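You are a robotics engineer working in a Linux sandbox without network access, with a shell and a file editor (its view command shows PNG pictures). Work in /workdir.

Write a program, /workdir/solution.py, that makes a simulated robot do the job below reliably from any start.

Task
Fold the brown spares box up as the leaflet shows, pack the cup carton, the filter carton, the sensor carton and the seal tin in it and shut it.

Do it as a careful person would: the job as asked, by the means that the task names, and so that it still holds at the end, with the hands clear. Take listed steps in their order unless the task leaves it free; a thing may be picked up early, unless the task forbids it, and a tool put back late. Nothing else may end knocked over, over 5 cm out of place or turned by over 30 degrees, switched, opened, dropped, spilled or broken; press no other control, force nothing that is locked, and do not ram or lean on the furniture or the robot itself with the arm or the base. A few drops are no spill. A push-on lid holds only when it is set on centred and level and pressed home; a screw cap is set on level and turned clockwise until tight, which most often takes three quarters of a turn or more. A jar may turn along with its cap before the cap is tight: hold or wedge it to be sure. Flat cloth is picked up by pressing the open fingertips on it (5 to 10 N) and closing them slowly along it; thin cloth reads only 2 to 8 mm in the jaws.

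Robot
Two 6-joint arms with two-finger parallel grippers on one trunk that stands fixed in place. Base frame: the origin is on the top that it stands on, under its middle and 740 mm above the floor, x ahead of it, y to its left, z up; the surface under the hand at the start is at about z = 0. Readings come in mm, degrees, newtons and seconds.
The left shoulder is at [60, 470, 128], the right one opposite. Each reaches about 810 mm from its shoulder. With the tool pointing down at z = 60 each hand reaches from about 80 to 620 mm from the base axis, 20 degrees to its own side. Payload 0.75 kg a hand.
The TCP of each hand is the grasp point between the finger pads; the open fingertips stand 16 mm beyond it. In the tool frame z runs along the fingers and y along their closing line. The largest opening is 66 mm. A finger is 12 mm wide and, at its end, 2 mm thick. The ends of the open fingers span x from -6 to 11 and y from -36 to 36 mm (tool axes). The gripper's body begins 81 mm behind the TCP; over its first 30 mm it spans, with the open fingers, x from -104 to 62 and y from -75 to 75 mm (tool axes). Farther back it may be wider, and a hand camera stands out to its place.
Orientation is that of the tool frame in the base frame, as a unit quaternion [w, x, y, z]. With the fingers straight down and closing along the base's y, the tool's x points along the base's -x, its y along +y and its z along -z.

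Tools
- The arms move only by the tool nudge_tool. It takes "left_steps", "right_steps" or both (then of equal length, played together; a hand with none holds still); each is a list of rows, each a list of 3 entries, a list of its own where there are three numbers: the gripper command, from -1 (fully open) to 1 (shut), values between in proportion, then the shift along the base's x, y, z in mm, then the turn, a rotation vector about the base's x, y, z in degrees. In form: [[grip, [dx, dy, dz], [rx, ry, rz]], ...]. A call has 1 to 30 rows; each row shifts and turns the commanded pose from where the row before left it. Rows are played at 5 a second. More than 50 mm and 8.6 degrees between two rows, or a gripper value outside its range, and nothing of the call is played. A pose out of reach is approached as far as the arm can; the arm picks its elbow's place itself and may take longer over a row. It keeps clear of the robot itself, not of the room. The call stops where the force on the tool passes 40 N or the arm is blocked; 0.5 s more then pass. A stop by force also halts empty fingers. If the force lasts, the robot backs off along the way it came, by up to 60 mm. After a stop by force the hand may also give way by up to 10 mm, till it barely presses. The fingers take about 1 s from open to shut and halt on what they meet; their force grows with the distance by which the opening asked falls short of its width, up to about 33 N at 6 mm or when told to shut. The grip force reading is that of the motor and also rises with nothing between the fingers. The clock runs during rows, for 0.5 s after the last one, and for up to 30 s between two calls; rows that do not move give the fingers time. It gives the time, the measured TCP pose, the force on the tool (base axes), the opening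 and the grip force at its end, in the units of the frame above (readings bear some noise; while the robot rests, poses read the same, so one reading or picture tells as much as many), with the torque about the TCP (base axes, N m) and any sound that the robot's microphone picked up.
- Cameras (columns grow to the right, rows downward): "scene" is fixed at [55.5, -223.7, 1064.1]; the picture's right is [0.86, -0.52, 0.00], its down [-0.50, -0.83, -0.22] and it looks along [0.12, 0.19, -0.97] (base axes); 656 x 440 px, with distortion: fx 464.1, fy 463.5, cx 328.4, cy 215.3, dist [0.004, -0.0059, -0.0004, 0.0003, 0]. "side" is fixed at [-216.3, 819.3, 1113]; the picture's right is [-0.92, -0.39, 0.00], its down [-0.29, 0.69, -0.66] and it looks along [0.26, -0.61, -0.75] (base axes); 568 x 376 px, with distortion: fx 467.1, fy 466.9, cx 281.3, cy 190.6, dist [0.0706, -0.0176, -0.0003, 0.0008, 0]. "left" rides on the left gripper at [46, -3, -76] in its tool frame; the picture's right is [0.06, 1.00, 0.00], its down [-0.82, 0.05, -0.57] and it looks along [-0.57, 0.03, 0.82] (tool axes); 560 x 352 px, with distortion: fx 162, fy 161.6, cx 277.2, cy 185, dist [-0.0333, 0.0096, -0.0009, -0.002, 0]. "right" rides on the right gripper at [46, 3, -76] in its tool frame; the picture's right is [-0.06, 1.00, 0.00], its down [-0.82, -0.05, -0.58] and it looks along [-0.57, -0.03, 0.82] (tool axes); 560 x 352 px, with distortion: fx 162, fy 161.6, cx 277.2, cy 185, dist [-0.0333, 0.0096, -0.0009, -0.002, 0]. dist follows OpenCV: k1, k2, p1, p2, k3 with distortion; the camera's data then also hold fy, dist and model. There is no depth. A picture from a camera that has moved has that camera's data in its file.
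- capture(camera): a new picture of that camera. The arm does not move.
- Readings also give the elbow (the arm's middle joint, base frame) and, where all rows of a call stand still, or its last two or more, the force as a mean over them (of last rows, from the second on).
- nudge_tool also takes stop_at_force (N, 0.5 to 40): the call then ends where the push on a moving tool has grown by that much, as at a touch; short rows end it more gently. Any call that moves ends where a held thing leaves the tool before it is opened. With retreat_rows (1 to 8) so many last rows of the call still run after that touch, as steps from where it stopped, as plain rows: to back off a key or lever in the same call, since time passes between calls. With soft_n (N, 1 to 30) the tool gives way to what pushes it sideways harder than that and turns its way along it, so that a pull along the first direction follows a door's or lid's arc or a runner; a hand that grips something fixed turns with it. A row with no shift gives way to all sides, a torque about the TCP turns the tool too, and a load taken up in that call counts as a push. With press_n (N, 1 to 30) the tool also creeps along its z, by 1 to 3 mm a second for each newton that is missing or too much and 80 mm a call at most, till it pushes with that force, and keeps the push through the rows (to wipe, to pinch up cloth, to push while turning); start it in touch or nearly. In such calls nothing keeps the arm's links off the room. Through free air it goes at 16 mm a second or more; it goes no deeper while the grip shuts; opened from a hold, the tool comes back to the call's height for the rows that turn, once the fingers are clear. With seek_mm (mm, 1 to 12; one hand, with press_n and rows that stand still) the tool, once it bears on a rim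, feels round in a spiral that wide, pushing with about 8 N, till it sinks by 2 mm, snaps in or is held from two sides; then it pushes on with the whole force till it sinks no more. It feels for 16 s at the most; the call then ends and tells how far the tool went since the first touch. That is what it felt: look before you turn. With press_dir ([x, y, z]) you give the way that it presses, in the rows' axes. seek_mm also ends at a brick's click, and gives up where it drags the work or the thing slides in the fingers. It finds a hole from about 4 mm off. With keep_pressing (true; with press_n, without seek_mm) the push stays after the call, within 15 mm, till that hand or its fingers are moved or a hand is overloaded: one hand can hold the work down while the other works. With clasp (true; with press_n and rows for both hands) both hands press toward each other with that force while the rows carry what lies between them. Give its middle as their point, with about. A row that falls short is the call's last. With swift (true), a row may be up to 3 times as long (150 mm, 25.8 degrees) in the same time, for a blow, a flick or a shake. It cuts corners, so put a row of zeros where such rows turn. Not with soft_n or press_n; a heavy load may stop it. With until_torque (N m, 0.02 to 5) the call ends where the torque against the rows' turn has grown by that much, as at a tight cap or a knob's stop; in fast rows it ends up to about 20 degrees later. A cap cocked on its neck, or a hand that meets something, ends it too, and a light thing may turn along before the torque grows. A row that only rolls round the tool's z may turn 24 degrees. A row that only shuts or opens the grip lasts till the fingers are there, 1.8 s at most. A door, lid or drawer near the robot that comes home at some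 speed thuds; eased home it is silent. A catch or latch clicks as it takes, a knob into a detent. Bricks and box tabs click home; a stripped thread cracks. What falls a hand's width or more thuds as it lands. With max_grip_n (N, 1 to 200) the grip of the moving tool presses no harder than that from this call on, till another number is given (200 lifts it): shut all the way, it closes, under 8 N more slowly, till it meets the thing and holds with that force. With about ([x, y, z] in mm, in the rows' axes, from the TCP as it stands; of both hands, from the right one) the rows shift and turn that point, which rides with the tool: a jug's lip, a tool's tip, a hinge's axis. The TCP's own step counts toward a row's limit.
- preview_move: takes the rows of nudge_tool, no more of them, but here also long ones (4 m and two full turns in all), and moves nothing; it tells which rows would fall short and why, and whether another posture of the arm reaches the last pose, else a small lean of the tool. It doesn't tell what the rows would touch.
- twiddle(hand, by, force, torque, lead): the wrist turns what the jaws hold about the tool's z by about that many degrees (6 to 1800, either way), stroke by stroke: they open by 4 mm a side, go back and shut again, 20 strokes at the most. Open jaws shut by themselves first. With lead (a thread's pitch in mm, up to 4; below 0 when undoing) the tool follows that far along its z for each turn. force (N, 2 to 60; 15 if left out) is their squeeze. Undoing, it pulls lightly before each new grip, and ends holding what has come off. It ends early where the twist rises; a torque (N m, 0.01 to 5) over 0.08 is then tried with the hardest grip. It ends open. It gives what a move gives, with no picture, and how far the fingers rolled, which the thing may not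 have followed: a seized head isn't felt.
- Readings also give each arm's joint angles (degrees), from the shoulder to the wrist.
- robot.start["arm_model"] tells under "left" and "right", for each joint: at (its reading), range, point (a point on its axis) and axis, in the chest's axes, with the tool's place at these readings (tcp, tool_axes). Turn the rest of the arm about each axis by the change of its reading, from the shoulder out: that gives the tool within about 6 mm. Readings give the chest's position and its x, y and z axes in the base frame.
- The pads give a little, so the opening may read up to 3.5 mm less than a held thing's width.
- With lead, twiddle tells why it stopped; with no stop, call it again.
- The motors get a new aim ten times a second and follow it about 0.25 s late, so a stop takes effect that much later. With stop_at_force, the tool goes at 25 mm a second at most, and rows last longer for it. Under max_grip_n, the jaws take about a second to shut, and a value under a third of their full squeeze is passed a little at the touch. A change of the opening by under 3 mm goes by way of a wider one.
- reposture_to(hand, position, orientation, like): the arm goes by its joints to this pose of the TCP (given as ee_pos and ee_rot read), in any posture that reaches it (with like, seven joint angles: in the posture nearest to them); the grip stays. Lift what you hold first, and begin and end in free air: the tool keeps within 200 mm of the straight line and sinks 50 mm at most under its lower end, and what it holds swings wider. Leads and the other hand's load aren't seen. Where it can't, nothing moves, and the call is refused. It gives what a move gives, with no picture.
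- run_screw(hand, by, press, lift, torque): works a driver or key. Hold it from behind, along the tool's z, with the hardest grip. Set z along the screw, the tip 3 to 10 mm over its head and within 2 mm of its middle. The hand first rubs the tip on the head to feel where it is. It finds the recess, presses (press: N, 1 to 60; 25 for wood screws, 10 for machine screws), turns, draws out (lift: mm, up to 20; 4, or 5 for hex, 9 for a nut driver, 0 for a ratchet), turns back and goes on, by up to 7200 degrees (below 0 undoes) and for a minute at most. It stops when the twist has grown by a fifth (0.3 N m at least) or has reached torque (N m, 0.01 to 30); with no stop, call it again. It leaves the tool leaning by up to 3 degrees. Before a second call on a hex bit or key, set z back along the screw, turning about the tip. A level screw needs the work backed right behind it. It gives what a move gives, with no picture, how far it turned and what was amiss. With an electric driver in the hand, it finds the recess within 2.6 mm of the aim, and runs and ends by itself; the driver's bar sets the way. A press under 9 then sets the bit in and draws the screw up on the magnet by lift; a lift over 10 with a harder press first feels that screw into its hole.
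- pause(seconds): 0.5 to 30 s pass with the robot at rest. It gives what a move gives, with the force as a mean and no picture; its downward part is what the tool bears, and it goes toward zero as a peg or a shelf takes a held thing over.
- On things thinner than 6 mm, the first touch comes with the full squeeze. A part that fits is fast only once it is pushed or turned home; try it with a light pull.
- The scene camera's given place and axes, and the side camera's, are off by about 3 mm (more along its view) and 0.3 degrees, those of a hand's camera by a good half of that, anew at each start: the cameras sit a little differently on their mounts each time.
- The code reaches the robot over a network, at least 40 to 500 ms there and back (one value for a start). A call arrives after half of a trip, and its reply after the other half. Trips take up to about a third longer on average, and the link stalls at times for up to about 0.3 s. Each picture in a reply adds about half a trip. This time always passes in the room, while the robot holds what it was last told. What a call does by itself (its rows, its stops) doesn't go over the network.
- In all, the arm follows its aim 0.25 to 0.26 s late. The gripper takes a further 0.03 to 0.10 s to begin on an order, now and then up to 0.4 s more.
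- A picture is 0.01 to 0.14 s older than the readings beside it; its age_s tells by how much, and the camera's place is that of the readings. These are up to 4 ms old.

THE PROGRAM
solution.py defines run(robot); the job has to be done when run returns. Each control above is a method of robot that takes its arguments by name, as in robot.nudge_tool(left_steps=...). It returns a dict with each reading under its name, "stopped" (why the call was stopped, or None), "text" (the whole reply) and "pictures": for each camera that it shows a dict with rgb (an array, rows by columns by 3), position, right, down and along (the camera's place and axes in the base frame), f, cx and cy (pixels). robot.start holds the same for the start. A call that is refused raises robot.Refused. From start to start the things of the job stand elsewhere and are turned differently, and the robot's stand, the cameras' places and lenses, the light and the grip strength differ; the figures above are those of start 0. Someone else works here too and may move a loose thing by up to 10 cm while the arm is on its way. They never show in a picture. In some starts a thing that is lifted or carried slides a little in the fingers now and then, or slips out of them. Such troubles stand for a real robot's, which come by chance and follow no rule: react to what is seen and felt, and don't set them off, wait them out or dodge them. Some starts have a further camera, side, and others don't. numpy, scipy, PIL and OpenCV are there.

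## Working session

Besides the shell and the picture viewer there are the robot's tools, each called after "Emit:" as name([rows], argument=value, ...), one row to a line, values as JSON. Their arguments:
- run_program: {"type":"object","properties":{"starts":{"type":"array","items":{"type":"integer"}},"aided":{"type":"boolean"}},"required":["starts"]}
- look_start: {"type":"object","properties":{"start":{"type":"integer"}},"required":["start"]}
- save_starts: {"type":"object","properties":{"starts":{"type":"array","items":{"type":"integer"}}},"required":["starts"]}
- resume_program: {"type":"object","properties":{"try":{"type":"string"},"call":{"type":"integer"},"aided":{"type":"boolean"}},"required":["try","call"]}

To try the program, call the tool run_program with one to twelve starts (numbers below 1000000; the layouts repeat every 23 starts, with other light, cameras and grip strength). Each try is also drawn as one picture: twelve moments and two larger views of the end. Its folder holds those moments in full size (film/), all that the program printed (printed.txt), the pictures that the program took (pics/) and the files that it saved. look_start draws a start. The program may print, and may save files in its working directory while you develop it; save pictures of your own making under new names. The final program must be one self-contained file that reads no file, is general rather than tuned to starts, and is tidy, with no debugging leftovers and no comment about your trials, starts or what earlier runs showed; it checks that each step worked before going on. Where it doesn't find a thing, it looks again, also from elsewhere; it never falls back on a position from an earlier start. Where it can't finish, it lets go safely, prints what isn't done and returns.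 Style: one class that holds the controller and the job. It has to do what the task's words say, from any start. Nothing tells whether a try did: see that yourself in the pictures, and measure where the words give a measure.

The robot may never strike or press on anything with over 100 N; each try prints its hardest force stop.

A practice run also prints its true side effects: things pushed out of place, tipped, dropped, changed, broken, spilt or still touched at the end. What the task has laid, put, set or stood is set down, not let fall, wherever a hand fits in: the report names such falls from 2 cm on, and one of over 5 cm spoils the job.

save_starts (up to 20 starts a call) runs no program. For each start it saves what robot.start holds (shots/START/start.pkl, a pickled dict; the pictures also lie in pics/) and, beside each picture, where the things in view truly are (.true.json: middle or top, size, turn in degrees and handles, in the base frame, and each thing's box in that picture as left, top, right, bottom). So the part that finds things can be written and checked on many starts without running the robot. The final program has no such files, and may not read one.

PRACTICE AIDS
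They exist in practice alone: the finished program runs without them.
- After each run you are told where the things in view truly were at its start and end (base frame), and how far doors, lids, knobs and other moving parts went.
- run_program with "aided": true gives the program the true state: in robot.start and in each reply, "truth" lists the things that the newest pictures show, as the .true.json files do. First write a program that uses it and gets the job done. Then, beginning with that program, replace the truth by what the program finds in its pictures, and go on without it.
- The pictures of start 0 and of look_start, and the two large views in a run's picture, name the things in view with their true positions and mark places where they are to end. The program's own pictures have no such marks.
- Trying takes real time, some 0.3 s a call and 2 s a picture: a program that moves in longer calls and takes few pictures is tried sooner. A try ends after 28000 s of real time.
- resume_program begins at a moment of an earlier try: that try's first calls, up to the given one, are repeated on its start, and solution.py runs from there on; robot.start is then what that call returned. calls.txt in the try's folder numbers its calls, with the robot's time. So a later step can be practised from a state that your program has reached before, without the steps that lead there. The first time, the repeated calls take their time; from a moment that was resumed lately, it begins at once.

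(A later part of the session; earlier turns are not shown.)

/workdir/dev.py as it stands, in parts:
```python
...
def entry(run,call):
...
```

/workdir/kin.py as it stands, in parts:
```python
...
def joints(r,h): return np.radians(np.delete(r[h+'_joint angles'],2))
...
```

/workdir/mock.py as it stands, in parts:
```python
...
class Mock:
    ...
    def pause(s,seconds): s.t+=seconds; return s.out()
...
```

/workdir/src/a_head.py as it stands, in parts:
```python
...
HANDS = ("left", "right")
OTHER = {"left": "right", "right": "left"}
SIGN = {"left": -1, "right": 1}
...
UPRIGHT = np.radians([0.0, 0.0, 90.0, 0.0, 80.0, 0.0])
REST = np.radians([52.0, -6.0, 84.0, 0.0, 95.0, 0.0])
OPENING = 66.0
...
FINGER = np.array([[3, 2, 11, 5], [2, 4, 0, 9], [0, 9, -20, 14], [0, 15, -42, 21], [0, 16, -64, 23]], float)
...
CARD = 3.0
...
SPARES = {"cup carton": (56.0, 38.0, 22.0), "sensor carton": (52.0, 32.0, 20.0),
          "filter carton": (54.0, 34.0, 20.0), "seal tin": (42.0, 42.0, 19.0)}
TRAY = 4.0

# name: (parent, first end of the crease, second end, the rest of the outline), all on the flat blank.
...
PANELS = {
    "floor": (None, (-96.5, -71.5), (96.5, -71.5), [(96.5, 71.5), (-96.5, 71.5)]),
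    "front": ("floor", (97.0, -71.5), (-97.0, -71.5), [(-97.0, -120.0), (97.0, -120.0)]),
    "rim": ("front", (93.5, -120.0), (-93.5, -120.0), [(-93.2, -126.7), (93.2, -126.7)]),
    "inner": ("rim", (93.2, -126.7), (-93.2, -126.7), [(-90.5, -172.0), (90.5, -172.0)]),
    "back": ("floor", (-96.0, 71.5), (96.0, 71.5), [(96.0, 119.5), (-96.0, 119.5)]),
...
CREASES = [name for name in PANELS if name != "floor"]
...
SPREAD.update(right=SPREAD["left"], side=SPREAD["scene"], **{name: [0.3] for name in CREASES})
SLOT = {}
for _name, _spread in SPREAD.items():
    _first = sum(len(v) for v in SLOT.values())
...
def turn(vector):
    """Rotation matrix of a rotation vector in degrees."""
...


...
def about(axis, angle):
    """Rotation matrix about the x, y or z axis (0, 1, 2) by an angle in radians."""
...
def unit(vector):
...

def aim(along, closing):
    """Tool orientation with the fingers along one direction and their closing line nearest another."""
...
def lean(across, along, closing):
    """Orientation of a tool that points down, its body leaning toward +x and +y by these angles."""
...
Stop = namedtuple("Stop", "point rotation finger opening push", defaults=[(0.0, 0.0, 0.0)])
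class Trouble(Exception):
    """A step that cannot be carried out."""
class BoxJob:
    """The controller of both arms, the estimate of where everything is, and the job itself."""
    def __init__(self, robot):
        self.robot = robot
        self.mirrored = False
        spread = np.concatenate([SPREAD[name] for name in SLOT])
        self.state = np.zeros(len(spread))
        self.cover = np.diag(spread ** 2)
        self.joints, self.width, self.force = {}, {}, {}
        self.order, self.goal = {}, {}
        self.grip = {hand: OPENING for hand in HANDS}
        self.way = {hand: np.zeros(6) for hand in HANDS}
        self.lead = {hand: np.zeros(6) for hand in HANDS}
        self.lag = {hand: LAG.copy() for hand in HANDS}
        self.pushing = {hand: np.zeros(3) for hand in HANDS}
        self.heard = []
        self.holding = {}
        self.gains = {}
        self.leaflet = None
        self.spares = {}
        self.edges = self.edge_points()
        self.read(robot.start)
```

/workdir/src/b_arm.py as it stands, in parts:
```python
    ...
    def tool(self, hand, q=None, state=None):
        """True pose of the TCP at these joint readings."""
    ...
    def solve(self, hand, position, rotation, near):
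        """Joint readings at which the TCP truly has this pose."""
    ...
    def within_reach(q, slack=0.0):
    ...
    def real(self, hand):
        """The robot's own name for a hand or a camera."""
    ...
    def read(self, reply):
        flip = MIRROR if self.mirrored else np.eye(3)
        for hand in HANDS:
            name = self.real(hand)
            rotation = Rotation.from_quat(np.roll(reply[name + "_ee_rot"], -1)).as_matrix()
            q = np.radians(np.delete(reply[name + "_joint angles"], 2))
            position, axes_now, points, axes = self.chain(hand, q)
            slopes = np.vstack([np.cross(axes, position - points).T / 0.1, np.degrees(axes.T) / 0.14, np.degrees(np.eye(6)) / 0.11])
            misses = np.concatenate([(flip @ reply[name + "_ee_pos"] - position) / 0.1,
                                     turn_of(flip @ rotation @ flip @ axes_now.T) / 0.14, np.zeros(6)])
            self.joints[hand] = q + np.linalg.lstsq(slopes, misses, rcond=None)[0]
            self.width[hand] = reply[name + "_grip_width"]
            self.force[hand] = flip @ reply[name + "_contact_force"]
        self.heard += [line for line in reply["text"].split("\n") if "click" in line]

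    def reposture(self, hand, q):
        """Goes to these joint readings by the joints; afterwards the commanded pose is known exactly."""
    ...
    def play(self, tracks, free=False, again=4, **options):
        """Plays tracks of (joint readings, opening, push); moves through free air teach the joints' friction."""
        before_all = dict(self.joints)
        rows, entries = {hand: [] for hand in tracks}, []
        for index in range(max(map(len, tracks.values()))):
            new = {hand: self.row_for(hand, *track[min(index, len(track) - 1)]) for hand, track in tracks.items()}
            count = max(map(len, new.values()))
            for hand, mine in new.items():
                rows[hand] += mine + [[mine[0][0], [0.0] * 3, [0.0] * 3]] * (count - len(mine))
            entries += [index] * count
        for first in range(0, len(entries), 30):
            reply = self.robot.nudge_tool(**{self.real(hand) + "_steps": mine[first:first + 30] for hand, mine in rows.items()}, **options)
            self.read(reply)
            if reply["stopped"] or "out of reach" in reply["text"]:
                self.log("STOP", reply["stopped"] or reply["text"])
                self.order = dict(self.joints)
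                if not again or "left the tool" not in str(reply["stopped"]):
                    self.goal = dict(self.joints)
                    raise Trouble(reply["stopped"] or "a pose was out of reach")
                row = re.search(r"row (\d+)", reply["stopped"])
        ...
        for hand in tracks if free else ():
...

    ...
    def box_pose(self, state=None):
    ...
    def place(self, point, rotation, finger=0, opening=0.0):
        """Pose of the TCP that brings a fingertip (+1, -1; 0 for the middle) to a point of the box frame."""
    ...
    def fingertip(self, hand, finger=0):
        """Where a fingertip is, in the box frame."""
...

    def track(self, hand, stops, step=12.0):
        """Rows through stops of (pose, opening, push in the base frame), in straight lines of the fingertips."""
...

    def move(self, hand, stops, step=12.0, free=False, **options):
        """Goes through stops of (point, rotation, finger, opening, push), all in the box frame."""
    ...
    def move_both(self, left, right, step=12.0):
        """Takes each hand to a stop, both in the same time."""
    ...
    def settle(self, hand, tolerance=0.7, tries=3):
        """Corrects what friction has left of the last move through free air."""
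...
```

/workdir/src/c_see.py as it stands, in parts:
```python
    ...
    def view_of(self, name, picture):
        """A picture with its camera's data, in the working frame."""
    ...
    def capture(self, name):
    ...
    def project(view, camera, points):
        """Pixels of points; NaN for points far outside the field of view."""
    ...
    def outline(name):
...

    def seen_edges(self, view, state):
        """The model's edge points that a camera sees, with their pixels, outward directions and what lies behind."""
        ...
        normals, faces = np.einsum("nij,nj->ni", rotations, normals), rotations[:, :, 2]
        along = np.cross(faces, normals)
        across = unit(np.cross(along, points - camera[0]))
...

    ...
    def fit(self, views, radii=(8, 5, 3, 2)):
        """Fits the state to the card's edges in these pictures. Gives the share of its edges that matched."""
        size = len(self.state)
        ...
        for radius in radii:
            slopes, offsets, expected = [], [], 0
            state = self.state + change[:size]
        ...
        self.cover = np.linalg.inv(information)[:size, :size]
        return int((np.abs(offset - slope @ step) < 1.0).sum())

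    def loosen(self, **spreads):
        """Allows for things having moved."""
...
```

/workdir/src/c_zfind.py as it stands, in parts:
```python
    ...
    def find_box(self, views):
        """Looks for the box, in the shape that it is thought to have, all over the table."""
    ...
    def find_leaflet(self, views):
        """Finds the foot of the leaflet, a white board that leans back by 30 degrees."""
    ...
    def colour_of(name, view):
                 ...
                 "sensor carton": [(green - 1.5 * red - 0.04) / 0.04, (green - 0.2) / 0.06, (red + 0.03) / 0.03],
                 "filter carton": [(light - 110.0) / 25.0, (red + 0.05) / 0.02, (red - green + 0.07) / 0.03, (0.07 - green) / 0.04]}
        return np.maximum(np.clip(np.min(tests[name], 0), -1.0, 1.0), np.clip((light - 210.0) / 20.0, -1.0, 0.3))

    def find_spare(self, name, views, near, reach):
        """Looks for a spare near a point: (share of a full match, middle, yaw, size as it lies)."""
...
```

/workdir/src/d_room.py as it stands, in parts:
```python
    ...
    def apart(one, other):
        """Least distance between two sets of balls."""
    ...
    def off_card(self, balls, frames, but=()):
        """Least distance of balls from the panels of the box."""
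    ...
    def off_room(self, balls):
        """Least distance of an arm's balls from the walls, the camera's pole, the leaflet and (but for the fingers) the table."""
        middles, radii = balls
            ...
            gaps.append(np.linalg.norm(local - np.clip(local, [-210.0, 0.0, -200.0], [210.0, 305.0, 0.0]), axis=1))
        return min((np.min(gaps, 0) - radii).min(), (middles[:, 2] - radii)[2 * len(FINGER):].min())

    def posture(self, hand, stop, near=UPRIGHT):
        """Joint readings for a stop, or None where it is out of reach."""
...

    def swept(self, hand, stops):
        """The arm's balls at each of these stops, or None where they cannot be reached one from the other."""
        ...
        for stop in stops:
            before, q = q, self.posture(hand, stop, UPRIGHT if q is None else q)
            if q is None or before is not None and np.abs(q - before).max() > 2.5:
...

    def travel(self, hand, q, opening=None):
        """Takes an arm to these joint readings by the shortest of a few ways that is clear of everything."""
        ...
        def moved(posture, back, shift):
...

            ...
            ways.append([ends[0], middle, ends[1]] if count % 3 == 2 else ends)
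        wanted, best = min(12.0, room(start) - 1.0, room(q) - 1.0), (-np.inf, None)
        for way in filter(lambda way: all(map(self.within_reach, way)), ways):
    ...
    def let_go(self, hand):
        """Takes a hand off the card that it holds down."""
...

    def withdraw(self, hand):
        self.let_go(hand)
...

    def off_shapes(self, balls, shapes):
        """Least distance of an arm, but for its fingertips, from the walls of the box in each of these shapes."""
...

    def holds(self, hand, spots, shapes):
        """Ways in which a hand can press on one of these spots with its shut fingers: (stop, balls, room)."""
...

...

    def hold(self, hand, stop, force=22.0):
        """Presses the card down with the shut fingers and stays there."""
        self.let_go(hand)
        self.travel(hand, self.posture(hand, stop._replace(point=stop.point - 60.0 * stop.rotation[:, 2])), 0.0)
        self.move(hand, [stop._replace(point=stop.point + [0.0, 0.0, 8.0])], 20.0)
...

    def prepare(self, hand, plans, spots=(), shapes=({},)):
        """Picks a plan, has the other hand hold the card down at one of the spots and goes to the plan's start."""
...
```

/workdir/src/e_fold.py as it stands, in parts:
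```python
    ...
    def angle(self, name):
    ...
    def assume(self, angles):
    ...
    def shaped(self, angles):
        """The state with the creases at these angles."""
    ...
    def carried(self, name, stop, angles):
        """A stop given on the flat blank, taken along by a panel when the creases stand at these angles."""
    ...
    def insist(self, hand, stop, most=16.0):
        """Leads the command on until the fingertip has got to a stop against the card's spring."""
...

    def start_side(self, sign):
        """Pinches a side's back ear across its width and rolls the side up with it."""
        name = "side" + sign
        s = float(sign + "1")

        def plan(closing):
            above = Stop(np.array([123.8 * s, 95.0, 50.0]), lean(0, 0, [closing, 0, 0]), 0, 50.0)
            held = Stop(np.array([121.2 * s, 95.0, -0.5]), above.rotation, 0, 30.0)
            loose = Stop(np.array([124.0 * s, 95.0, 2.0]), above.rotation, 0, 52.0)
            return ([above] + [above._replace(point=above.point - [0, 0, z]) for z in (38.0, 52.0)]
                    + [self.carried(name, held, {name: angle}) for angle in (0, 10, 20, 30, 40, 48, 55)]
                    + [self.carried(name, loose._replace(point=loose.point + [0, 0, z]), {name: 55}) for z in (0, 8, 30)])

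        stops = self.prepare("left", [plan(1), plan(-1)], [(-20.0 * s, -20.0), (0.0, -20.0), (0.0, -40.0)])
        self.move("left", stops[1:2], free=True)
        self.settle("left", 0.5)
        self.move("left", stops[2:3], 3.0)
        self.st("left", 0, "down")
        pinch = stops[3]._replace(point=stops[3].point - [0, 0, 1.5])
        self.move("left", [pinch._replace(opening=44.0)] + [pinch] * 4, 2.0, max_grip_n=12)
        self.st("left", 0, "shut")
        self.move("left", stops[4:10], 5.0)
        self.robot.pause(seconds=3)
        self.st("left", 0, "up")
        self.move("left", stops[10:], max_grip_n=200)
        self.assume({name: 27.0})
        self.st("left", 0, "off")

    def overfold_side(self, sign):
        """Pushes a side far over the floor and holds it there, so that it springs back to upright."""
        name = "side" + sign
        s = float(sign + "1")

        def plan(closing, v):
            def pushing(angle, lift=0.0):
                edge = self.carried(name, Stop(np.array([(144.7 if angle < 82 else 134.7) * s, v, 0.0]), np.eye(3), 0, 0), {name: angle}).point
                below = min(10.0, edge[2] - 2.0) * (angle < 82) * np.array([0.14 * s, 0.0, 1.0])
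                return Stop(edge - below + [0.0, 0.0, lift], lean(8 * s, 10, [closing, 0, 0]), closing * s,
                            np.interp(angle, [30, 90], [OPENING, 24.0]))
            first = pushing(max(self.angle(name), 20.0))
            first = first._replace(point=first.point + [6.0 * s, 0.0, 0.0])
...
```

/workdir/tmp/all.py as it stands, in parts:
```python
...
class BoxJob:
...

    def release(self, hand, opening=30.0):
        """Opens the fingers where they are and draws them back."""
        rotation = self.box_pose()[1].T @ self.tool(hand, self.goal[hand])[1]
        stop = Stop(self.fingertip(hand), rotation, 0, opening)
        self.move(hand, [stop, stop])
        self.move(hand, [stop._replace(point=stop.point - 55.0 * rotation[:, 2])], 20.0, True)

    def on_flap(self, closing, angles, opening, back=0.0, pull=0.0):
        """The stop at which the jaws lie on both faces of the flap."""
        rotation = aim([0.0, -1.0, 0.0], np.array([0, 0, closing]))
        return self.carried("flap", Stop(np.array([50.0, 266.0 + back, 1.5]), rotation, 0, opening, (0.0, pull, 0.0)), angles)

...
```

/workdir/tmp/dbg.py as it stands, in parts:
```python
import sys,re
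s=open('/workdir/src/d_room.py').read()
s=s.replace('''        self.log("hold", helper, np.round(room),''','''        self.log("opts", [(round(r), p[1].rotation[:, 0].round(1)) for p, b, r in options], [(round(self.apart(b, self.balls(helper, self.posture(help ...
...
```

```bash
cd /workdir; cp -r src tmp/src_032; python3 - <<'E'
import re
def sub(f,a,b,n=1):
    s=open('src/'+f).read(); assert a in s,(f,a); open('src/'+f,'w').write(s.replace(a,b) if n==0 else s.replace(a,b,n))
def cut(f,a,b,new):
    s=open('src/'+f).read(); i=s.index(a); k=s.index(b,i) if b else len(s); open('src/'+f,'w').write(s[:i]+new+s[k:])
sub('c_zfind.py','(red + 0.05) / 0.02, (red - green + 0.07) / 0.03, (0.07 - green) / 0.04','(red + 0.07) / 0.02, (red - green + 0.085) / 0.03, (0.08 - green) / 0.04')
sub('a_head.py','''        self.heard = []
''','''        self.clicks = 0
''')
sub('a_head.py','''        self.spares = {}
''','''        self.spares = {}
        self.fixed = [name for name in ("scene", "side") if name in robot.start["pictures"]]
''')
sub('a_head.py','''SLOT = {}
''','''WANDER = [0.3] * 6 + [1.0] * 3 + [0.0] * 12
SLOT = {}
''')
sub('b_arm.py','''self.heard += [line for line in reply["text"].split("\\n") if "click" in line]''','''self.clicks += reply["text"].count("click")''')
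sub('b_arm.py','''                    self.goal = dict(self.joints)
''','''                    self.goal, self.pushing = dict(self.joints), {hand: np.zeros(3) for hand in HANDS}
''')
sub('b_arm.py','''                self.log("STOP", reply["stopped"] or reply["text"])
''','')
sub('b_arm.py','''    def track(self''','''    def here(self, hand, opening):
        """The stop at which a hand stands."""
        return Stop(self.fingertip(hand), self.box_pose()[1].T @ self.tool(hand, self.goal[hand])[1], 0, opening)

    def wait(self, seconds):
        self.read(self.robot.pause(seconds=seconds))

    def track(self''')
cut('c_see.py','    def seen_edges','        along = np.cross(faces','''    def placed(self, frames):
        """The edge points where they now are, and the rotation of the panel of each."""
        panel, points, _ = self.edges
        shifts, rotations = (np.array([frames[name][part] for name in PANELS])[panel] for part in (0, 1))
        return shifts + np.einsum("nij,nj->ni", rotations, points), rotations

    def silhouette(self, view, state):
        """The pixels of a picture that the box should cover."""
        points, rotations = self.placed(self.frames(state))
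        pixels = self.project(view, self.camera(view, state), points[:, None] + rotations[:, None, :, 2] * [[-CARD / 2], [CARD / 2]])
        mask = np.zeros(view["light"].shape, np.uint8)
        for index in range(len(PANELS)):
            mine = pixels[(self.edges[0] == index)[:, None] & np.isfinite(pixels[..., 0])]
            if len(mine) > 2:
                cv2.fillConvexPoly(mask, cv2.convexHull(np.int32(4 * np.clip(mine, -4000, 4000))), 1, shift=2)
        return mask > 0

    def seen_edges(self, view, state):
        """The model's edge points that a camera sees, with their pixels, outward directions and what lies behind."""
        camera, frames = self.camera(view, state), self.frames(state)
        panel, (points, rotations) = self.edges[0], self.placed(frames)
        normals, faces = np.einsum("nij,nj->ni", rotations, self.edges[2]), rotations[:, :, 2]
''')
sub('c_see.py','''        """Fits the state to the card's edges in these pictures. Gives the share of its edges that matched."""''','''        """Fits the state to the card's edges in these pictures, looking for them within so many pixels."""''')
sub('c_see.py','slopes, offsets, expected = [], [], 0','slopes, offsets = [], []')
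sub('c_see.py','''        return int((np.abs(offset - slope @ step) < 1.0).sum())
''','')
open('src/c_see.py','a').write('''
    def mismatch(self, views):
        """The share of the box's silhouette in which the pictures show something else."""
        covered = np.concatenate([view["card"][self.silhouette(view, self.state)] for view in views])
        return ((covered < 0).sum() + 1) / ((covered != 0).sum() + 1)

    def measure(self, views, name):
        """Tries a crease at all angles. Gives whether one of them suits the pictures much better than the assumed one."""
        shift, rotation = self.frames()[name]
        middle = shift + rotation @ [*PANELS[name][1], 0.0] / 2 + rotation @ [*PANELS[name][2], 0.0] / 2
        grains = [max(np.linalg.norm(self.camera(view)[0] - middle), 120.0) / view["focus"][0] for view in views]

        def area(angle):
            state = self.shaped({name: angle})
            return sum(view["card"][self.silhouette(view, state)].sum() * grain ** 2 for view, grain in zip(views, grains))

        best = max(np.arange(0.0, 112.0, 3.0), key=area)
        better = abs(best - self.angle(name)) > 4.0 and area(best) > area(self.angle(name)) + 250.0 * len(views)
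        if better:
            self.assume({name: best})
        return better

    def look(self, *hands, doubtful=()):
        """Fits the estimate to new pictures; the doubtful creases may stand at any angle. Gives how far the box has moved."""
        fixed = [self.capture(name) for name in (self.fixed if doubtful or not hands else self.fixed[:1])]
        views = fixed + [self.capture(hand) for hand in hands]
        self.loosen(box=[4.0, 4.0, 1.5], **{hand: WANDER for hand in hands},
                    **{name: [6.0 if name in doubtful else 1.5] for name in CREASES if name in doubtful or self.angle(name) > 5.0})
        start, cover = self.state.copy(), self.cover

        def refit(angles, pose):
            self.state, self.cover = start.copy(), cover
            self.assume({**angles, "box": pose})
            self.fit(views)

        self.fit(views)
        for _ in range(2):
            if any([self.measure(views, name) for name in doubtful]):
                refit({name: self.angle(name) for name in doubtful}, start[SLOT["box"]])
        mismatch, kept = self.mismatch(fixed), (self.state, self.cover)
        if mismatch > 0.07:
            refit({name: self.angle(name) for name in doubtful}, self.find_box(fixed)[1])
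            if self.mismatch(fixed) > 0.8 * mismatch:
                self.state, self.cover = kept
        return self.offset(self.state[SLOT["box"]], start[SLOT["box"]])

    @staticmethod
    def offset(pose, other):
        """How far the corners of the box lie apart in two poses, roughly."""
        return np.hypot(np.linalg.norm(pose[:2] - other[:2]), 2.5 * (pose[2] - other[2]))
''')
# ---- room
sub('d_room.py','''the walls, the camera's pole, the leaflet and (but for the fingers) the table."""''','''the wall, the camera's pole, the leaflet and, but for the fingers, the table and the spares."""''')
sub('d_room.py','''        return min((np.min(gaps, 0) - radii).min(), (middles[:, 2] - radii)[2 * len(FINGER):].min())''','''        below = [middles[:, 2]] + [np.hypot(np.maximum(np.linalg.norm(middles[:, :2] - middle, axis=1) - 32.0, 0.0),
                                            np.maximum(middles[:, 2] - 26.0, 0.0)) for middle, _ in self.spares.values()]
        return min((np.min(gaps, 0) - radii).min(), (np.min(below, 0) - radii)[2 * len(FINGER):].min())''')
sub('d_room.py','wanted, best = min(12.0,','wanted, best = min(18.0,')
cut('d_room.py','    def withdraw','    def off_shapes','''    def release(self, hand, opening=30.0):
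        """Opens the fingers where they are and draws them back."""
        stop = self.here(hand, opening)
        self.move(hand, [stop, stop], max_grip_n=200)
        self.move(hand, [stop._replace(point=stop.point - 55.0 * stop.rotation[:, 2])], 20.0, True)

    def withdraw(self, hand, waist=52.0):
        self.let_go(hand)
        self.travel(hand, np.array([np.radians(waist), *REST[1:5], np.clip(self.goal[hand][5], -1.6, 1.6)]))

''')
cut('d_room.py','    def holds','    def hold(self','''    def homeward(self, hand, spot, tilt, swing, roll):
        """Orientation of a tool over a spot whose body leans toward the arm's foot, or by the swing to one side of it."""
        origin, yaw = self.box_pose()
        home = yaw.T @ ([60.0, -470.0 * SIGN[hand], 0.0] - origin)
        bearing = np.degrees(np.arctan2(home[1] - spot[1], home[0] - spot[0]))
        return turn([0, 0, bearing + swing]) @ turn([0, tilt, 0]) @ turn([0, 0, roll - swing]) @ turn([180, 0, 0])

    def holds(self, hand, spots, shapes):
        """Ways in which a hand can press on one of these spots with its shut fingers: (stop, balls, room)."""
        found = []
        for spot, tilt, swing, roll in product(spots, (15, 25, 35), (0, -40, 40), (0, -45, 45, -90, 90, -135, 135)):
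            stop = Stop(np.array([*spot, CARD + 0.1 * tilt]), self.homeward(hand, spot, tilt, swing, roll), 0, 0.0)
            swept = self.swept(hand, [stop._replace(point=stop.point - 60.0 * stop.rotation[:, 2]), stop])
            if swept:
                found.append((stop, swept[1], min(*map(self.off_room, swept), self.off_shapes(swept[1], shapes))))
        return found

    def choose(self, hand, plans, spots, shapes):
        """The key of the plan with the most room and the other hand's hold for it; None where that hand may stay."""
        helper, options = OTHER[hand], []
        for key, plan in plans.items():
            swept = self.swept(hand, plan)
            if swept:
                room = min(*map(self.off_room, swept), 3.0 * self.off_card(swept[0], self.frames()))
                options.append((key, tuple(map(np.concatenate, zip(*swept))), room))

        def best(holds):
            return max(((min(room, hold_room, self.apart(balls, hold_balls), 25.0) + 0.01 * min(room, 60.0), key, stop)
                        for key, balls, room in options for stop, hold_balls, hold_room in holds),
                       key=lambda entry: entry[0], default=(-np.inf, None, None))

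        room, key, stop = best([(None, self.balls(helper, self.joints[helper], self.width[helper]), np.inf)])
        if spots and not (helper in self.holding and room > 8.0 and cdist([self.fingertip(helper)[:2]], spots).min() < 12.0):
            room, key, stop = best(self.holds(helper, spots, shapes))
        self.log("choose", hand, np.round(room), key, stop and stop.point[:2])
        if room < -5.0:
            raise Trouble(f"the {self.real(hand)} hand has no room for its work")
        return key, stop

''')
cut('d_room.py','    def prepare',None,'''    def prepare(self, hand, plan, options=((1,), (-1,)), spots=(), shapes=({},)):
        """Picks among a plan's options, has the other hand hold the card down at one of the spots, goes to
        the plan's start and looks from there. Gives the plan's stops for what it saw."""
        option, hold = self.choose(hand, {option: plan(*option) for option in options}, spots, shapes)
        if hold:
            self.withdraw(hand)
            self.hold(OTHER[hand], hold)
        self.let_go(hand)
        first = plan(*option)[0]
        self.travel(hand, self.posture(hand, first, True), first.opening)
        if self.look(hand) > 25.0:
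            raise Trouble("the box has moved")
        return plan(*option)

    def holds_card(self, hand, what, width=CARD):
        """Makes sure that the jaws hold something of this width."""
        if not max(width - 4.5, 0.6) < self.width[hand] < width + 4.0:
            raise Trouble(f"the {self.real(hand)} hand does not hold the {what}")
''')
cut('d_room.py','    def posture','    def swept','''    def posture(self, hand, stop, anyway=False, near=UPRIGHT):
        """Joint readings for a stop; where it is out of reach None, unless they are wanted anyway."""
        position, rotation = self.place(*stop[:4])
        q = self.solve(hand, position, rotation, near)
        return q if anyway or self.within_reach(q) and np.linalg.norm(self.tool(hand, q)[0] - position) < 0.5 else None

''')
sub('d_room.py','self.posture(hand, stop, UPRIGHT if q is None else q)','self.posture(hand, stop, near=UPRIGHT if q is None else q)')
sub('d_room.py','''stop.point - 60.0 * stop.rotation[:, 2])), 0.0)''','''stop.point - 60.0 * stop.rotation[:, 2]), True), 0.0)''')
s=open('src/d_room.py').read().replace('holds_card','check_grip'); open('src/d_room.py','w').write(s)
E
cat > src/d_zseat.py <<'E'

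    # ------------------------------------------------------------------ getting ready

    def begin(self):
        """Finds out which way the blank lies, and takes over the arms where they stand."""
        pictures = self.robot.start["pictures"]
        share, pose = self.find_box([self.view_of(name, pictures[name]) for name in self.fixed])
        self.mirrored = bool(np.cos(np.radians(pose[2])) < 0.0)
        self.read(self.robot.start)
        views = [self.view_of(name, pictures[name]) for name in self.fixed]
        self.assume({"box": self.find_box(views)[1]})
        self.find_leaflet(views[:1])
        for hand in HANDS:
            self.reposture(hand, self.joints[hand] - np.radians([0.0, 2.0, 0.0, 0.0, 0.0, 0.0]))
        self.park()
        views = [self.capture(name) for name in self.fixed]
        share, pose = self.find_box(views)
        if share < 0.4 or abs(pose[2]) > 90.0:
            raise Trouble("the flat blank is not to be seen")
        self.assume({"box": pose})
        self.fit(views)
        self.survey(views)

    def park(self):
        """Swings both arms aside, the one that is farther in first."""
        for hand in sorted(HANDS, key=lambda hand: -self.goal[hand][0]):
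            self.withdraw(hand, 20.0)

    def survey(self, views):
        """Finds the leaflet and the spares in the fixed cameras' pictures."""
        self.find_leaflet(views[:1])
        for name in SPARES:
            share, middle, yaw = self.find_spare(name, views, np.array([170.0, -170.0]), 320.0)
            if share > 0.35:
                self.spares[name] = (middle, yaw)

    def calibrate(self, hand):
        """Looks at the blank from a few postures, to learn where the hand truly is for its readings."""
        views = []
        for u, tilt, roll in ((0.0, 25, 75), (50.0, 8, 0), (20.0, 20, -75), (20.0, 30, 20)):
            spot = (u, 20.0 - 80.0 * SIGN[hand])
            stop = Stop(np.array([*spot, 125.0]), self.homeward(hand, spot, tilt, 0, roll), 0, OPENING)
            swept = self.swept(hand, [stop])
            if swept and self.off_room(swept[0]) > 25.0 and len(views) < 3:
                self.travel(hand, self.posture(hand, stop), OPENING)
                views.append(self.capture(hand))
        self.withdraw(hand, 20.0)
        if not views or self.look() > 10.0:
            raise Trouble("the blank could not be looked at from near by")
        kept = (self.state, self.cover)
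        self.fit(views, (30, 22, 15, 10, 6, 4, 3, 2))
        if self.mismatch(views) > 0.04:
            self.state, self.cover = kept
            raise Trouble(f"the {self.real(hand)} hand's pictures do not suit the blank")

    def seat(self, y):
        """The pose near this y in which the box has the most room between the pole, the leaflet and the tray."""
        corners = np.array([[*corner, 0.0] for name in PANELS for corner in self.outline(name)])
        corners = corners[(corners[:, 1] > 69.0) | (self.angle("inner") < 45.0) | (np.abs(corners[:, :2]) < [97.0, 72.0]).all(1)]

        def cost(pose):
            points = corners @ about(2, np.radians(pose[2])).T + [*pose[:2], 0.0]
            gaps = [np.hypot(points[:, 0], points[:, 1]).min() - 50.0]
            gaps += [np.linalg.norm(points[:, :2] - middle, axis=1).min() - 55.0 for middle, _ in self.spares.values()]
            if self.leaflet is not None:
                local = (points - self.leaflet[0]) @ self.leaflet[1]
                gaps.append(np.linalg.norm(local - np.clip(local, [-210.0, 0.0, -200.0], [210.0, 305.0, 0.0]), axis=1).min())
            return 6.0 * np.square(np.maximum(18.0 - np.array(gaps), 0.0)).sum() + self.offset(pose, np.array([205.0, y, 0.0])) ** 2

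        return min(map(np.array, product(np.arange(175.0, 226.0, 3.0), y + np.arange(-18.0, 25.0, 6.0), np.arange(-10.0, 11.0, 2.0))), key=cost)

    def slide_blank(self, target):
        """Presses on the blank with both hands and slides it to a pose."""
        start, stops = self.state[SLOT["box"]].copy(), []
        for hand, spots in (("left", [(0.0, 150.0), (45.0, 135.0)]), ("right", [(0.0, -45.0), (40.0, -45.0)])):
            holds = self.holds(hand, spots, [{}])
            self.assume({"box": target})
            ends = [self.swept(hand, [stop, stop._replace(point=stop.point - 60.0 * stop.rotation[:, 2])]) for stop, _, _ in holds]
            self.assume({"box": start})
            rooms = [min(room, *map(self.off_room, end), 30.0) if end else -np.inf for (_, _, room), end in zip(holds, ends)]
            if max(rooms, default=-np.inf) < 0.0:
                raise Trouble("no room to slide the blank")
            stops.append(holds[int(np.argmax(rooms))][0])
        for hand, stop in zip(HANDS, stops):
            self.hold(hand, stop, 10.0)
        for pose in np.linspace(start, target, int(self.offset(start, target) / 25.0) + 2)[1:]:
            before = [self.place(*stop[:4])[0] for stop in stops]
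            self.assume({"box": pose})
            ways = [self.box_pose()[1].T @ unit(self.place(*stop[:4])[0] - old) for stop, old in zip(stops, before)]
            self.move_both(*[stop._replace(push=4.0 * way - [0.0, 0.0, 10.0]) for stop, way in zip(stops, ways)], 6.0)
        for hand in HANDS:
            self.let_go(hand)

    def draw_box(self, target):
        """Pinches the front wall and draws the box to a pose."""
        def plan(closing):
            pinch = Stop(np.array([0.0, -68.2, 28.0]), lean(0, 0, [0, closing, 0]), 0, 0.0)
            return [pinch._replace(point=pinch.point + [0.0, 0.0, 50.0], opening=34.0), pinch._replace(opening=34.0), pinch]

        self.withdraw("left")
        stops = self.prepare("right", plan)
        self.move("right", stops[1:2], 15.0, True)
        self.move("right", stops[2:] * 4)
        self.check_grip("right", "front wall", 10.0)
        self.assume({"box": target})
        self.move("right", stops[2:], 9.0)
        self.settle("right", 2.0)
        self.release("right", 34.0)

    def seat_box(self):
        """Brings the box to where the hands have room for the work that comes next."""
        locked = self.angle("inner") > 45.0
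        target = self.seat(25.0 if locked else 95.0)
        for _ in range(3):
            if self.offset(self.state[SLOT["box"]], target) < 12.0:
                return
            (self.draw_box if locked else self.slide_blank)(target)
            self.loosen(box=[8.0, 8.0, 4.0])
            self.look("right")
        if self.offset(self.state[SLOT["box"]], target) > 25.0:
            raise Trouble("the box does not slide into place")
E
python3 - <<'E'
s=open('/workdir/src/e_fold.py').read()
i=s.index('    def start_side')
s=s[:i]+'''    def start_side(self, sign):
        """Pinches a side's back ear across its width and rolls the side up with it."""
        name, s = "side" + sign, float(sign + "1")

        def plan(closing):
            above = Stop(np.array([123.8 * s, 95.0, 50.0]), lean(0, 0, [closing, 0, 0]), 0, 50.0)
            held = Stop(np.array([121.2 * s, 95.0, -0.5]), above.rotation, 0, 30.0)
            loose = Stop(np.array([124.0 * s, 95.0, 2.0]), above.rotation, 0, 52.0)
            return ([above] + [above._replace(point=above.point - [0, 0, z]) for z in (38.0, 52.0)]
                    + [self.carried(name, held, {name: angle}) for angle in (0, 10, 20, 30, 40, 48, 55)]
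                    + [self.carried(name, loose._replace(point=loose.point + [0, 0, z]), {name: 55}) for z in (0, 8, 30)])

        stops = self.prepare("left", plan, spots=[(-20.0 * s, -20.0), (0.0, -20.0), (0.0, -40.0)])
        self.move("left", stops[1:2], free=True)
        self.settle("left", 0.5)
        self.move("left", stops[2:3], 3.0)
        pinch = stops[3]._replace(point=stops[3].point - [0, 0, 1.5])
        self.move("left", [pinch._replace(opening=44.0)] + [pinch] * 4, 2.0, max_grip_n=12)
        self.check_grip("left", "ear", 42.3)
        self.move("left", stops[4:10], 5.0)
        self.wait(3)
        self.move("left", stops[10:], max_grip_n=200)
        self.assume({name: 27.0})
        self.look("left", doubtful=[name])
        if self.angle(name) < 14.0:
            raise Trouble("the side did not come up")

    def fold_side(self, sign):
        """Pushes a side far over the floor and holds it there, so that it springs back to upright."""
        name, s = "side" + sign, float(sign + "1")

        def plan(closing, v):
            def pushing(angle, lift=0.0):
                edge = self.carried(name, Stop(np.array([(144.7 if angle < 82 else 134.7) * s, v, 0.0]), np.eye(3), 0, 0), {name: angle}).point
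                below = min(10.0, edge[2] - 2.0) * (angle < 82) * np.array([0.14 * s, 0.0, 1.0])
                return Stop(edge - below + [0.0, 0.0, lift], lean(8 * s, 10, [closing, 0, 0]), closing * s,
                            np.interp(angle, [30, 90], [OPENING, 24.0]))
            first = pushing(np.clip(self.angle(name), 20.0, 75.0))
            first = first._replace(point=first.point + [6.0 * s, 0.0, 0.0])
            return ([first._replace(point=first.point + [0.0, 0.0, 45.0]), first]
                    + [pushing(angle) for angle in (45, 60, 75, 90, 105, 120, 133, 145) if angle > self.angle(name)]
                    + [pushing(angle) for angle in (125, 105, 85, 72)] + [pushing(72, 40.0)])

        if self.angle(name) < 14.0:
            self.start_side(sign)
        stops = self.prepare("left", plan, list(product((1, -1), (25.0, 45.0))), [(-20.0 * s, -20.0), (0.0, -20.0), (0.0, -40.0)])
        self.move("left", stops[1:2], 15.0, True)
        self.move("left", stops[2:-5], 5.0)
        self.insist("left", stops[-6])
        self.wait(6)
        self.move("left", stops[-5:], 10.0)
        self.assume({name: 85.0})
        self.look("left", doubtful=[name])
        if self.angle(name) < 76.0:
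            raise Trouble("the side does not stay up")

    def twist(self, hand, name, stops, rest):
        """Pinches a panel at the third stop, takes it round to the tenth, holds it there and lets it spring back."""
        self.move(hand, stops[1:2], 15.0, True)
        self.move(hand, stops[2:3] * 4)
        self.check_grip(hand, name.strip("+-"))
        self.move(hand, stops[3:10], 9.0)
        self.wait(6)
        self.check_grip(hand, name.strip("+-"))
        self.move(hand, stops[10:], 12.0)
        self.assume({name: rest})
        self.loosen(**{name: [4.0]})

    def fold_ear(self, end, sign):
        """Pinches an ear of an upright side from above and twists it well past square."""
        name, side = f"{end} ear{sign}", "side" + sign
        s, t = float(sign + "1"), 1.0 if end == "back" else -1.0
        hand = "left" if end == "back" else "right"

        def plan(closing, tilt):
            def at(angle, opening, out=0.0):
                rotation = aim([-s, -tilt * t, 0.0], np.array([0, 0, closing]))
                stop = Stop(np.array([(121.0 + out) * s, (100.5 - 10.0 * tilt) * t, 1.5]), rotation, 0, opening)
                return self.carried(name, stop, {name: angle, side: 88.0})
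            now = self.angle(name)
            return ([at(now, 30.0, 50.0), at(now, 30.0), at(now, 0.0)] + [at(angle, 0.0) for angle in np.linspace(now, 138, 8)[1:]]
                    + [at(110, 0.0), at(82, 0.0), at(82, 18.0), at(82, 18.0, 50.0)])

        spots = [(u * s, -v * t) for u in (-55.0, -25.0, 5.0) for v in (20.0, 50.0)]
        self.twist(hand, name, self.prepare(hand, plan, list(product((1, -1), (0.0, 0.2, 0.4))), spots), 79.0)

    @staticmethod
    def tipped(stop, pivot, angle):
        """A stop turned about a line across the box that lies on the table at this y."""
        rotation, pivot = turn([angle, 0.0, 0.0]), np.array([0.0, pivot, 0.0])
        return stop._replace(point=pivot + rotation @ (stop.point - pivot), rotation=rotation @ stop.rotation)

    def tip_box(self, hand, pivot, angle):
        """Pinches a side and tips the box by it. Gives the stops that set it down again and hold it there."""
        def plan(closing):
            pinch = Stop(np.array([96.5, 17.0, 23.0]), lean(0, -29 * SIGN[hand], [closing, 0, 0]), 0, 0.0)
            above = pinch._replace(point=pinch.point - 55.0 * pinch.rotation[:, 2], opening=30.0)
            return [above, pinch._replace(opening=30.0), pinch, self.tipped(pinch, pivot, angle)]

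        stops = self.prepare(hand, plan)
        self.move(hand, stops[1:2], 15.0, True)
        self.move(hand, stops[2:3] * 4)
        self.check_grip(hand, "side")
        self.move(hand, stops[3:], 8.0)
        self.check_grip(hand, "side")
        return [stops[2], stops[2]._replace(push=(0.0, 0.0, -18.0))]

    def front_plan(self, closing, u=50.0):
        """One finger lifts the front from below and rolls the inner wall over; the other then backs the front wall."""
        def at(front, over, reach, tilt, opening=None, push=(0.0, 0.0, 0.0), gap=0.0):
            inner = max(min(over / 2, 12.0), over - 96.0)
            angles = {"front": front, "rim": over - inner, "inner": inner}
            tip = self.carried("inner", Stop(np.array([u, -126.7 - reach, 0.0]), np.eye(3), 0, 0.0), angles).point
            if opening is None:
                opening = (tip[1] + 73.0 + gap) / np.cos(np.radians(tilt))
            return Stop(tip, lean(0, -tilt, [0, closing, 0]), closing, opening, push)

        under = Stop(np.array([u, -150.0, 7.0]), lean(0, -38, [0, closing, 0]), closing, 0.0)
        rising = [at(front, 22, 45.3, 38, 0.0) for front in (22, 32, 42)]
        return ([under._replace(point=under.point + [0.0, -45.0, 40.0]), under._replace(point=under.point + [0.0, -15.0, 8.0]), under]
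                + [stop._replace(point=stop.point + [0.0, 10.0, -24.0]) for stop in rising]
                + [at(55, 16, 24, 38, 0.0), at(70, 16, 31, 38, 20.0), at(84, 18, 36, 38, 50.0), at(89, 50, 37, 38, 64.0, (0, 2, -2)),
                   at(90, 85, 37, 36, None, (0, 3, -6)), at(90, 108, 37, 24, None, (0, 3, -8)),
                   at(89, 125, 37, 14, None, (0, -3, -9), 5.0), at(89, 142, 37, 6, None, (0, -6, -7), 4.0),
                   at(89, 155, 37, 0, None, (0, -6, -3), 2.0)])

    def fold_front(self):
        """Tips the blank up to get a finger under the front, then folds the front wall over the ears."""
        self.withdraw("left")
        stops = self.prepare("right", self.front_plan)
        down = self.tip_box("left", 292.0, -9.0)
        self.move("right", stops[1:3], 10.0, True)
        self.move("left", down, 6.0)
        self.move("right", stops[3:6], 6.0)
        self.assume({"front": 42.0, "rim": 11.0, "inner": 10.0, "side+": 89.0})
        self.look("right", doubtful=["front"])
        if self.angle("front") < 25.0:
            raise Trouble("the finger did not get under the front")
        for stop in stops[6:]:
            self.move("right", [stop], 6.0)
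        self.assume({"front": 89.5, "rim": 90.0, "inner": 65.0, "side-": 89.0, "front ear+": 90.0, "front ear-": 90.0})
        self.lock_front(stops[0].finger)
        self.release("right", 24.0)
        self.release("left")
        self.loosen(box=[6.0, 6.0, 3.0])
        self.look("right")

    def lock_front(self, closing):
        """Squeezes the inner wall against the front wall and rocks it, till its tabs drop into the floor."""
        clicks, outer = self.clicks, self.fingertip("right", -closing)
        pinch = Stop(np.array([outer[0], outer[1], 19.0]), lean(0, 0, [0, closing, 0]), -closing, 24.0)
        self.move("right", [pinch, pinch._replace(opening=16.0)], 5.0)
        pinch = Stop(pinch.point + [0.0, 8.0, 0.0], pinch.rotation, 0, 0.0)
        self.move("right", [pinch] * 4)
        for tilt, push in [(-12, 8.0), (0, -3.0), (8, -5.0)] * 4:
            if self.clicks == clicks:
                point = np.array([outer[0], self.fingertip("right")[1], 19.0])
                self.move("right", [Stop(point, lean(0, tilt, [0, closing, 0]), 0, 0.0, (0.0, 0.0, push))] * 3, 4.0)
        if self.clicks == clicks:
            raise Trouble("the tabs of the inner wall did not click")
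        self.move("right", [Stop(self.fingertip("right"), pinch.rotation, 0, 0.0)], 6.0)
        self.assume({"rim": 82.0, "inner": 97.5})
'''
open('/workdir/src/e_fold.py','w').write(s)
E
cat > src/f_lid.py <<'E'

    # ------------------------------------------------------------------ the lid

    def raise_back(self):
        """Tips the box forward to get at the flap, then pulls the back wall up by it."""
        def plan(closing):
            def at(back, lid, flap, opening=0.0, away=0.0, pull=0.0):
                rotation = aim([0.0, -1.0, 0.0], np.array([0, 0, closing]))
                stop = Stop(np.array([50.0, 266.0 + away, 1.5]), rotation, 0, opening, (0.0, pull, 0.0))
                return self.carried("flap", stop, {"back": back, "lid": lid, "flap": flap})
            first = [self.tipped(at(-1, -1, 22, opening, away), -72.0, 15.0) for opening, away in ((OPENING, 60.0), (OPENING, 0.0), (0.0, 0.0))]
            return (first + [at(12, 14, 12)] + [at(*angles, pull=5.0) for angles in ((19, 22, 6), (30, 28, 6), (45, 30, 6), (62, 30, 0), (78, 30, -8))]
                    + [at(60, 24, 4), at(44, 16, 0), at(44, 16, 0, 40.0), at(44, 16, 0, 40.0, 60.0)])

        if self.angle("back") > 24.0:
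            return
        stops = self.prepare("left", plan)
        down = self.tip_box("right", -72.0, 15.0)
        self.move("left", stops[1:2], 10.0, True)
        self.move("left", stops[2:3] * 4)
        self.check_grip("left", "flap")
        self.move("right", down, 6.0)
        self.move("left", stops[3:9], 8.0)
        self.wait(6)
        self.check_grip("left", "flap")
        self.move("left", stops[9:], 12.0)
        self.assume({"back": 37.0, "lid": 14.0})
        self.release("right")
        self.look("left", doubtful=["back", "lid", "flap"])
        if self.angle("back") < 24.0:
            raise Trouble("the back wall does not stay up")

    def behind_lid(self, closing, back, lid, away=0.0):
        """The upper finger bears on the lid; as the lid comes down, the lower one comes to lie on the back wall."""
        lever = np.interp(lid, [30.0, 66.0], [38.0, 58.0])
        tip = self.carried("lid", Stop(np.array([0.0, 119.5 + lever, -1.0]), np.eye(3), 0, 0.0), {"back": back, "lid": lid}).point
        rise, run = tip[2] - 40.0, 72.0 - tip[1]
        tilt = min(np.interp(back + lid, [60.0, 110.0], [54.0, 45.0]), np.degrees(np.arctan2(rise, run)))
        opening = np.clip(rise / np.sin(np.radians(tilt)), 56.0, 64.0)
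        return Stop(tip + [0.0, away, 0.0], lean(0, tilt, [0, -closing, 0]), closing, opening)

    def back_plan(self, closing):
        """Pushes the back wall up against the ears."""
        back, lid = self.angle("back"), self.angle("lid")
        return ([self.behind_lid(closing, back, lid, away) for away in (65.0, 10.0)]
                + [self.behind_lid(closing, angle, lid) for angle in np.linspace(back, 92.0, 5)])

    def square_back(self):
        stops = self.prepare("left", self.back_plan, spots=[(u, -20.0) for u in (-30.0, 0.0, 30.0)],
                             shapes=[{"back": 90.0, "lid": self.angle("lid") + 8.0}])
        self.move("left", stops[1:], 8.0)
        self.wait(6)
        self.move("left", stops[-2::-1], 12.0)
        self.assume({"back": 44.0})
        self.look("left", doubtful=["back", "lid"])
        if self.angle("back") < 30.0:
            raise Trouble("the back wall does not stay up")

    def fold_wing(self, sign):
        """Twists a wing past square by its top corner, then presses it nearly flat on the lid between the fingers."""
        name, s = "wing" + sign, float(sign + "1")
        spots = [(u, v) for u in (-30.0, 0.0, 30.0) for v in (0.0, 25.0)]

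        def twisting(closing, tilt):
            rotation = aim([-s * np.sin(np.radians(tilt)), -np.cos(np.radians(tilt)), 0.0], np.array([0, 0, closing]))

            def at(angle, opening, back=0.0):
                return self.carried(name, Stop(np.array([116.0 * s, 213.0, 1.5]) - back * rotation[:, 2], rotation, 0, opening), {name: angle})
            now = self.angle(name)
            return ([at(now, 45.0, 55.0), at(now, 45.0), at(now, 0.0)] + [at(angle, 0.0) for angle in np.linspace(now, 143, 8)[1:]]
                    + [at(110, 0.0), at(82, 0.0), at(82, 22.0), at(82, 22.0, 50.0)])

        def pressing(closing, tilt):
            def at(angle, extra=0.0, back=0.0):
                half = np.radians(90.0 - angle / 2)
                inward, across = np.array([-s * np.cos(half), 0.0, np.sin(half)]), np.array([s * np.sin(half), 0.0, np.cos(half)])
                rotation = aim(np.sin(np.radians(tilt)) * inward - [0.0, np.cos(np.radians(tilt)), 0.0], closing * across)
                reach = 30.0 - 6.0 * np.cos(np.radians(tilt)) * np.cos(half)
                point = np.array([92.0 * s, 208.0, 1.5]) + inward * (27.0 * np.cos(half) - 4.0) - back * rotation[:, 2]
                return self.carried("lid", Stop(point, rotation, 0, min(2 * reach * np.sin(half) + 3.0 + extra, OPENING)), {})
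            now = self.angle(name)
            return ([at(now, 16.0, 55.0), at(now, 16.0)] + [at(angle) for angle in np.linspace(now, 168, 8)]
                    + [at(130, 4.0), at(100, 14.0), at(100, 14.0, 55.0)])

        if self.angle(name) < 74.0:
            self.twist("left", name, self.prepare("left", twisting, list(product((1, -1), (28, 36, 45))), spots), 83.0)
        stops = self.prepare("left", pressing, list(product((1, -1), (33, 42))), spots)
        self.move("left", stops[1:2], 15.0, True)
        self.move("left", stops[2:10], 7.0)
        self.wait(7)
        self.move("left", stops[10:], 12.0)
        self.assume({name: 95.0})
        self.look("left", doubtful=[name])
        if self.angle(name) < 89.0:
            raise Trouble("a wing does not stay square")

    def fold_flap(self):
        """Twists the flap a little past square. It keeps enough spring to hold the shut lid."""
        def plan(closing, tilt):
            rotation = aim([np.sin(np.radians(tilt)), -np.cos(np.radians(tilt)), 0.0], np.array([0, 0, closing]))

            def at(angle, opening, away=0.0):
                give = np.interp(angle, [60.0, 105.0], [0.0, 5.0])
                stop = Stop(np.array([40.0, 268.0, 1.5]) - away * rotation[:, 2], rotation, 0, opening)
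                return self.carried("flap", stop, {"flap": angle, "back": self.angle("back") - give, "lid": self.angle("lid") - give})
            now = self.angle("flap")
            return ([at(now, 50.0, 65.0), at(now, 50.0), at(now, 0.0)] + [at(angle, 0.0) for angle in np.linspace(now, 110, 8)[1:]]
                    + [at(85, 0.0), at(62, 0.0), at(62, 24.0), at(62, 24.0, 42.0)])

        spots = [(u, v) for u in (-30.0, 0.0, 30.0) for v in (-20.0, 10.0)]
        self.twist("left", "flap", self.prepare("left", plan, list(product((1, -1), (-40, -25, 25, 40))), spots), 61.0)
        self.look("left", doubtful=["flap"])
        if self.angle("flap") < 48.0:
            raise Trouble("the flap does not stay bent")

    def on_flap(self, closing, lid, flap, away=0.0):
        """The shut fingers on the outer face of the flap."""
        tip = self.carried("flap", Stop(np.array([0.0, 280.0, -1.0]), np.eye(3), 0, 0.0), {"back": 89.0, "lid": lid, "flap": flap}).point
        rotation = lean(0, -45, [0, closing, 0])
        return Stop(tip - away * rotation[:, 2], rotation, 0, 0.0)

    def shut(self):
        """Pushes the lid most of the way down against a backstop, tucks the flap in and presses the lid home."""
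        def backstop(closing):
            stop = Stop(np.array([0.0, -75.5, 28.0]), lean(0, -42, [closing, 0, 0]), 0, 50.0)
            return [stop._replace(point=stop.point + shift) for shift in ([0.0, -45.0, 38.0], [0.0, -10.0, 0.0], 0.0)]

        def lowering(closing):
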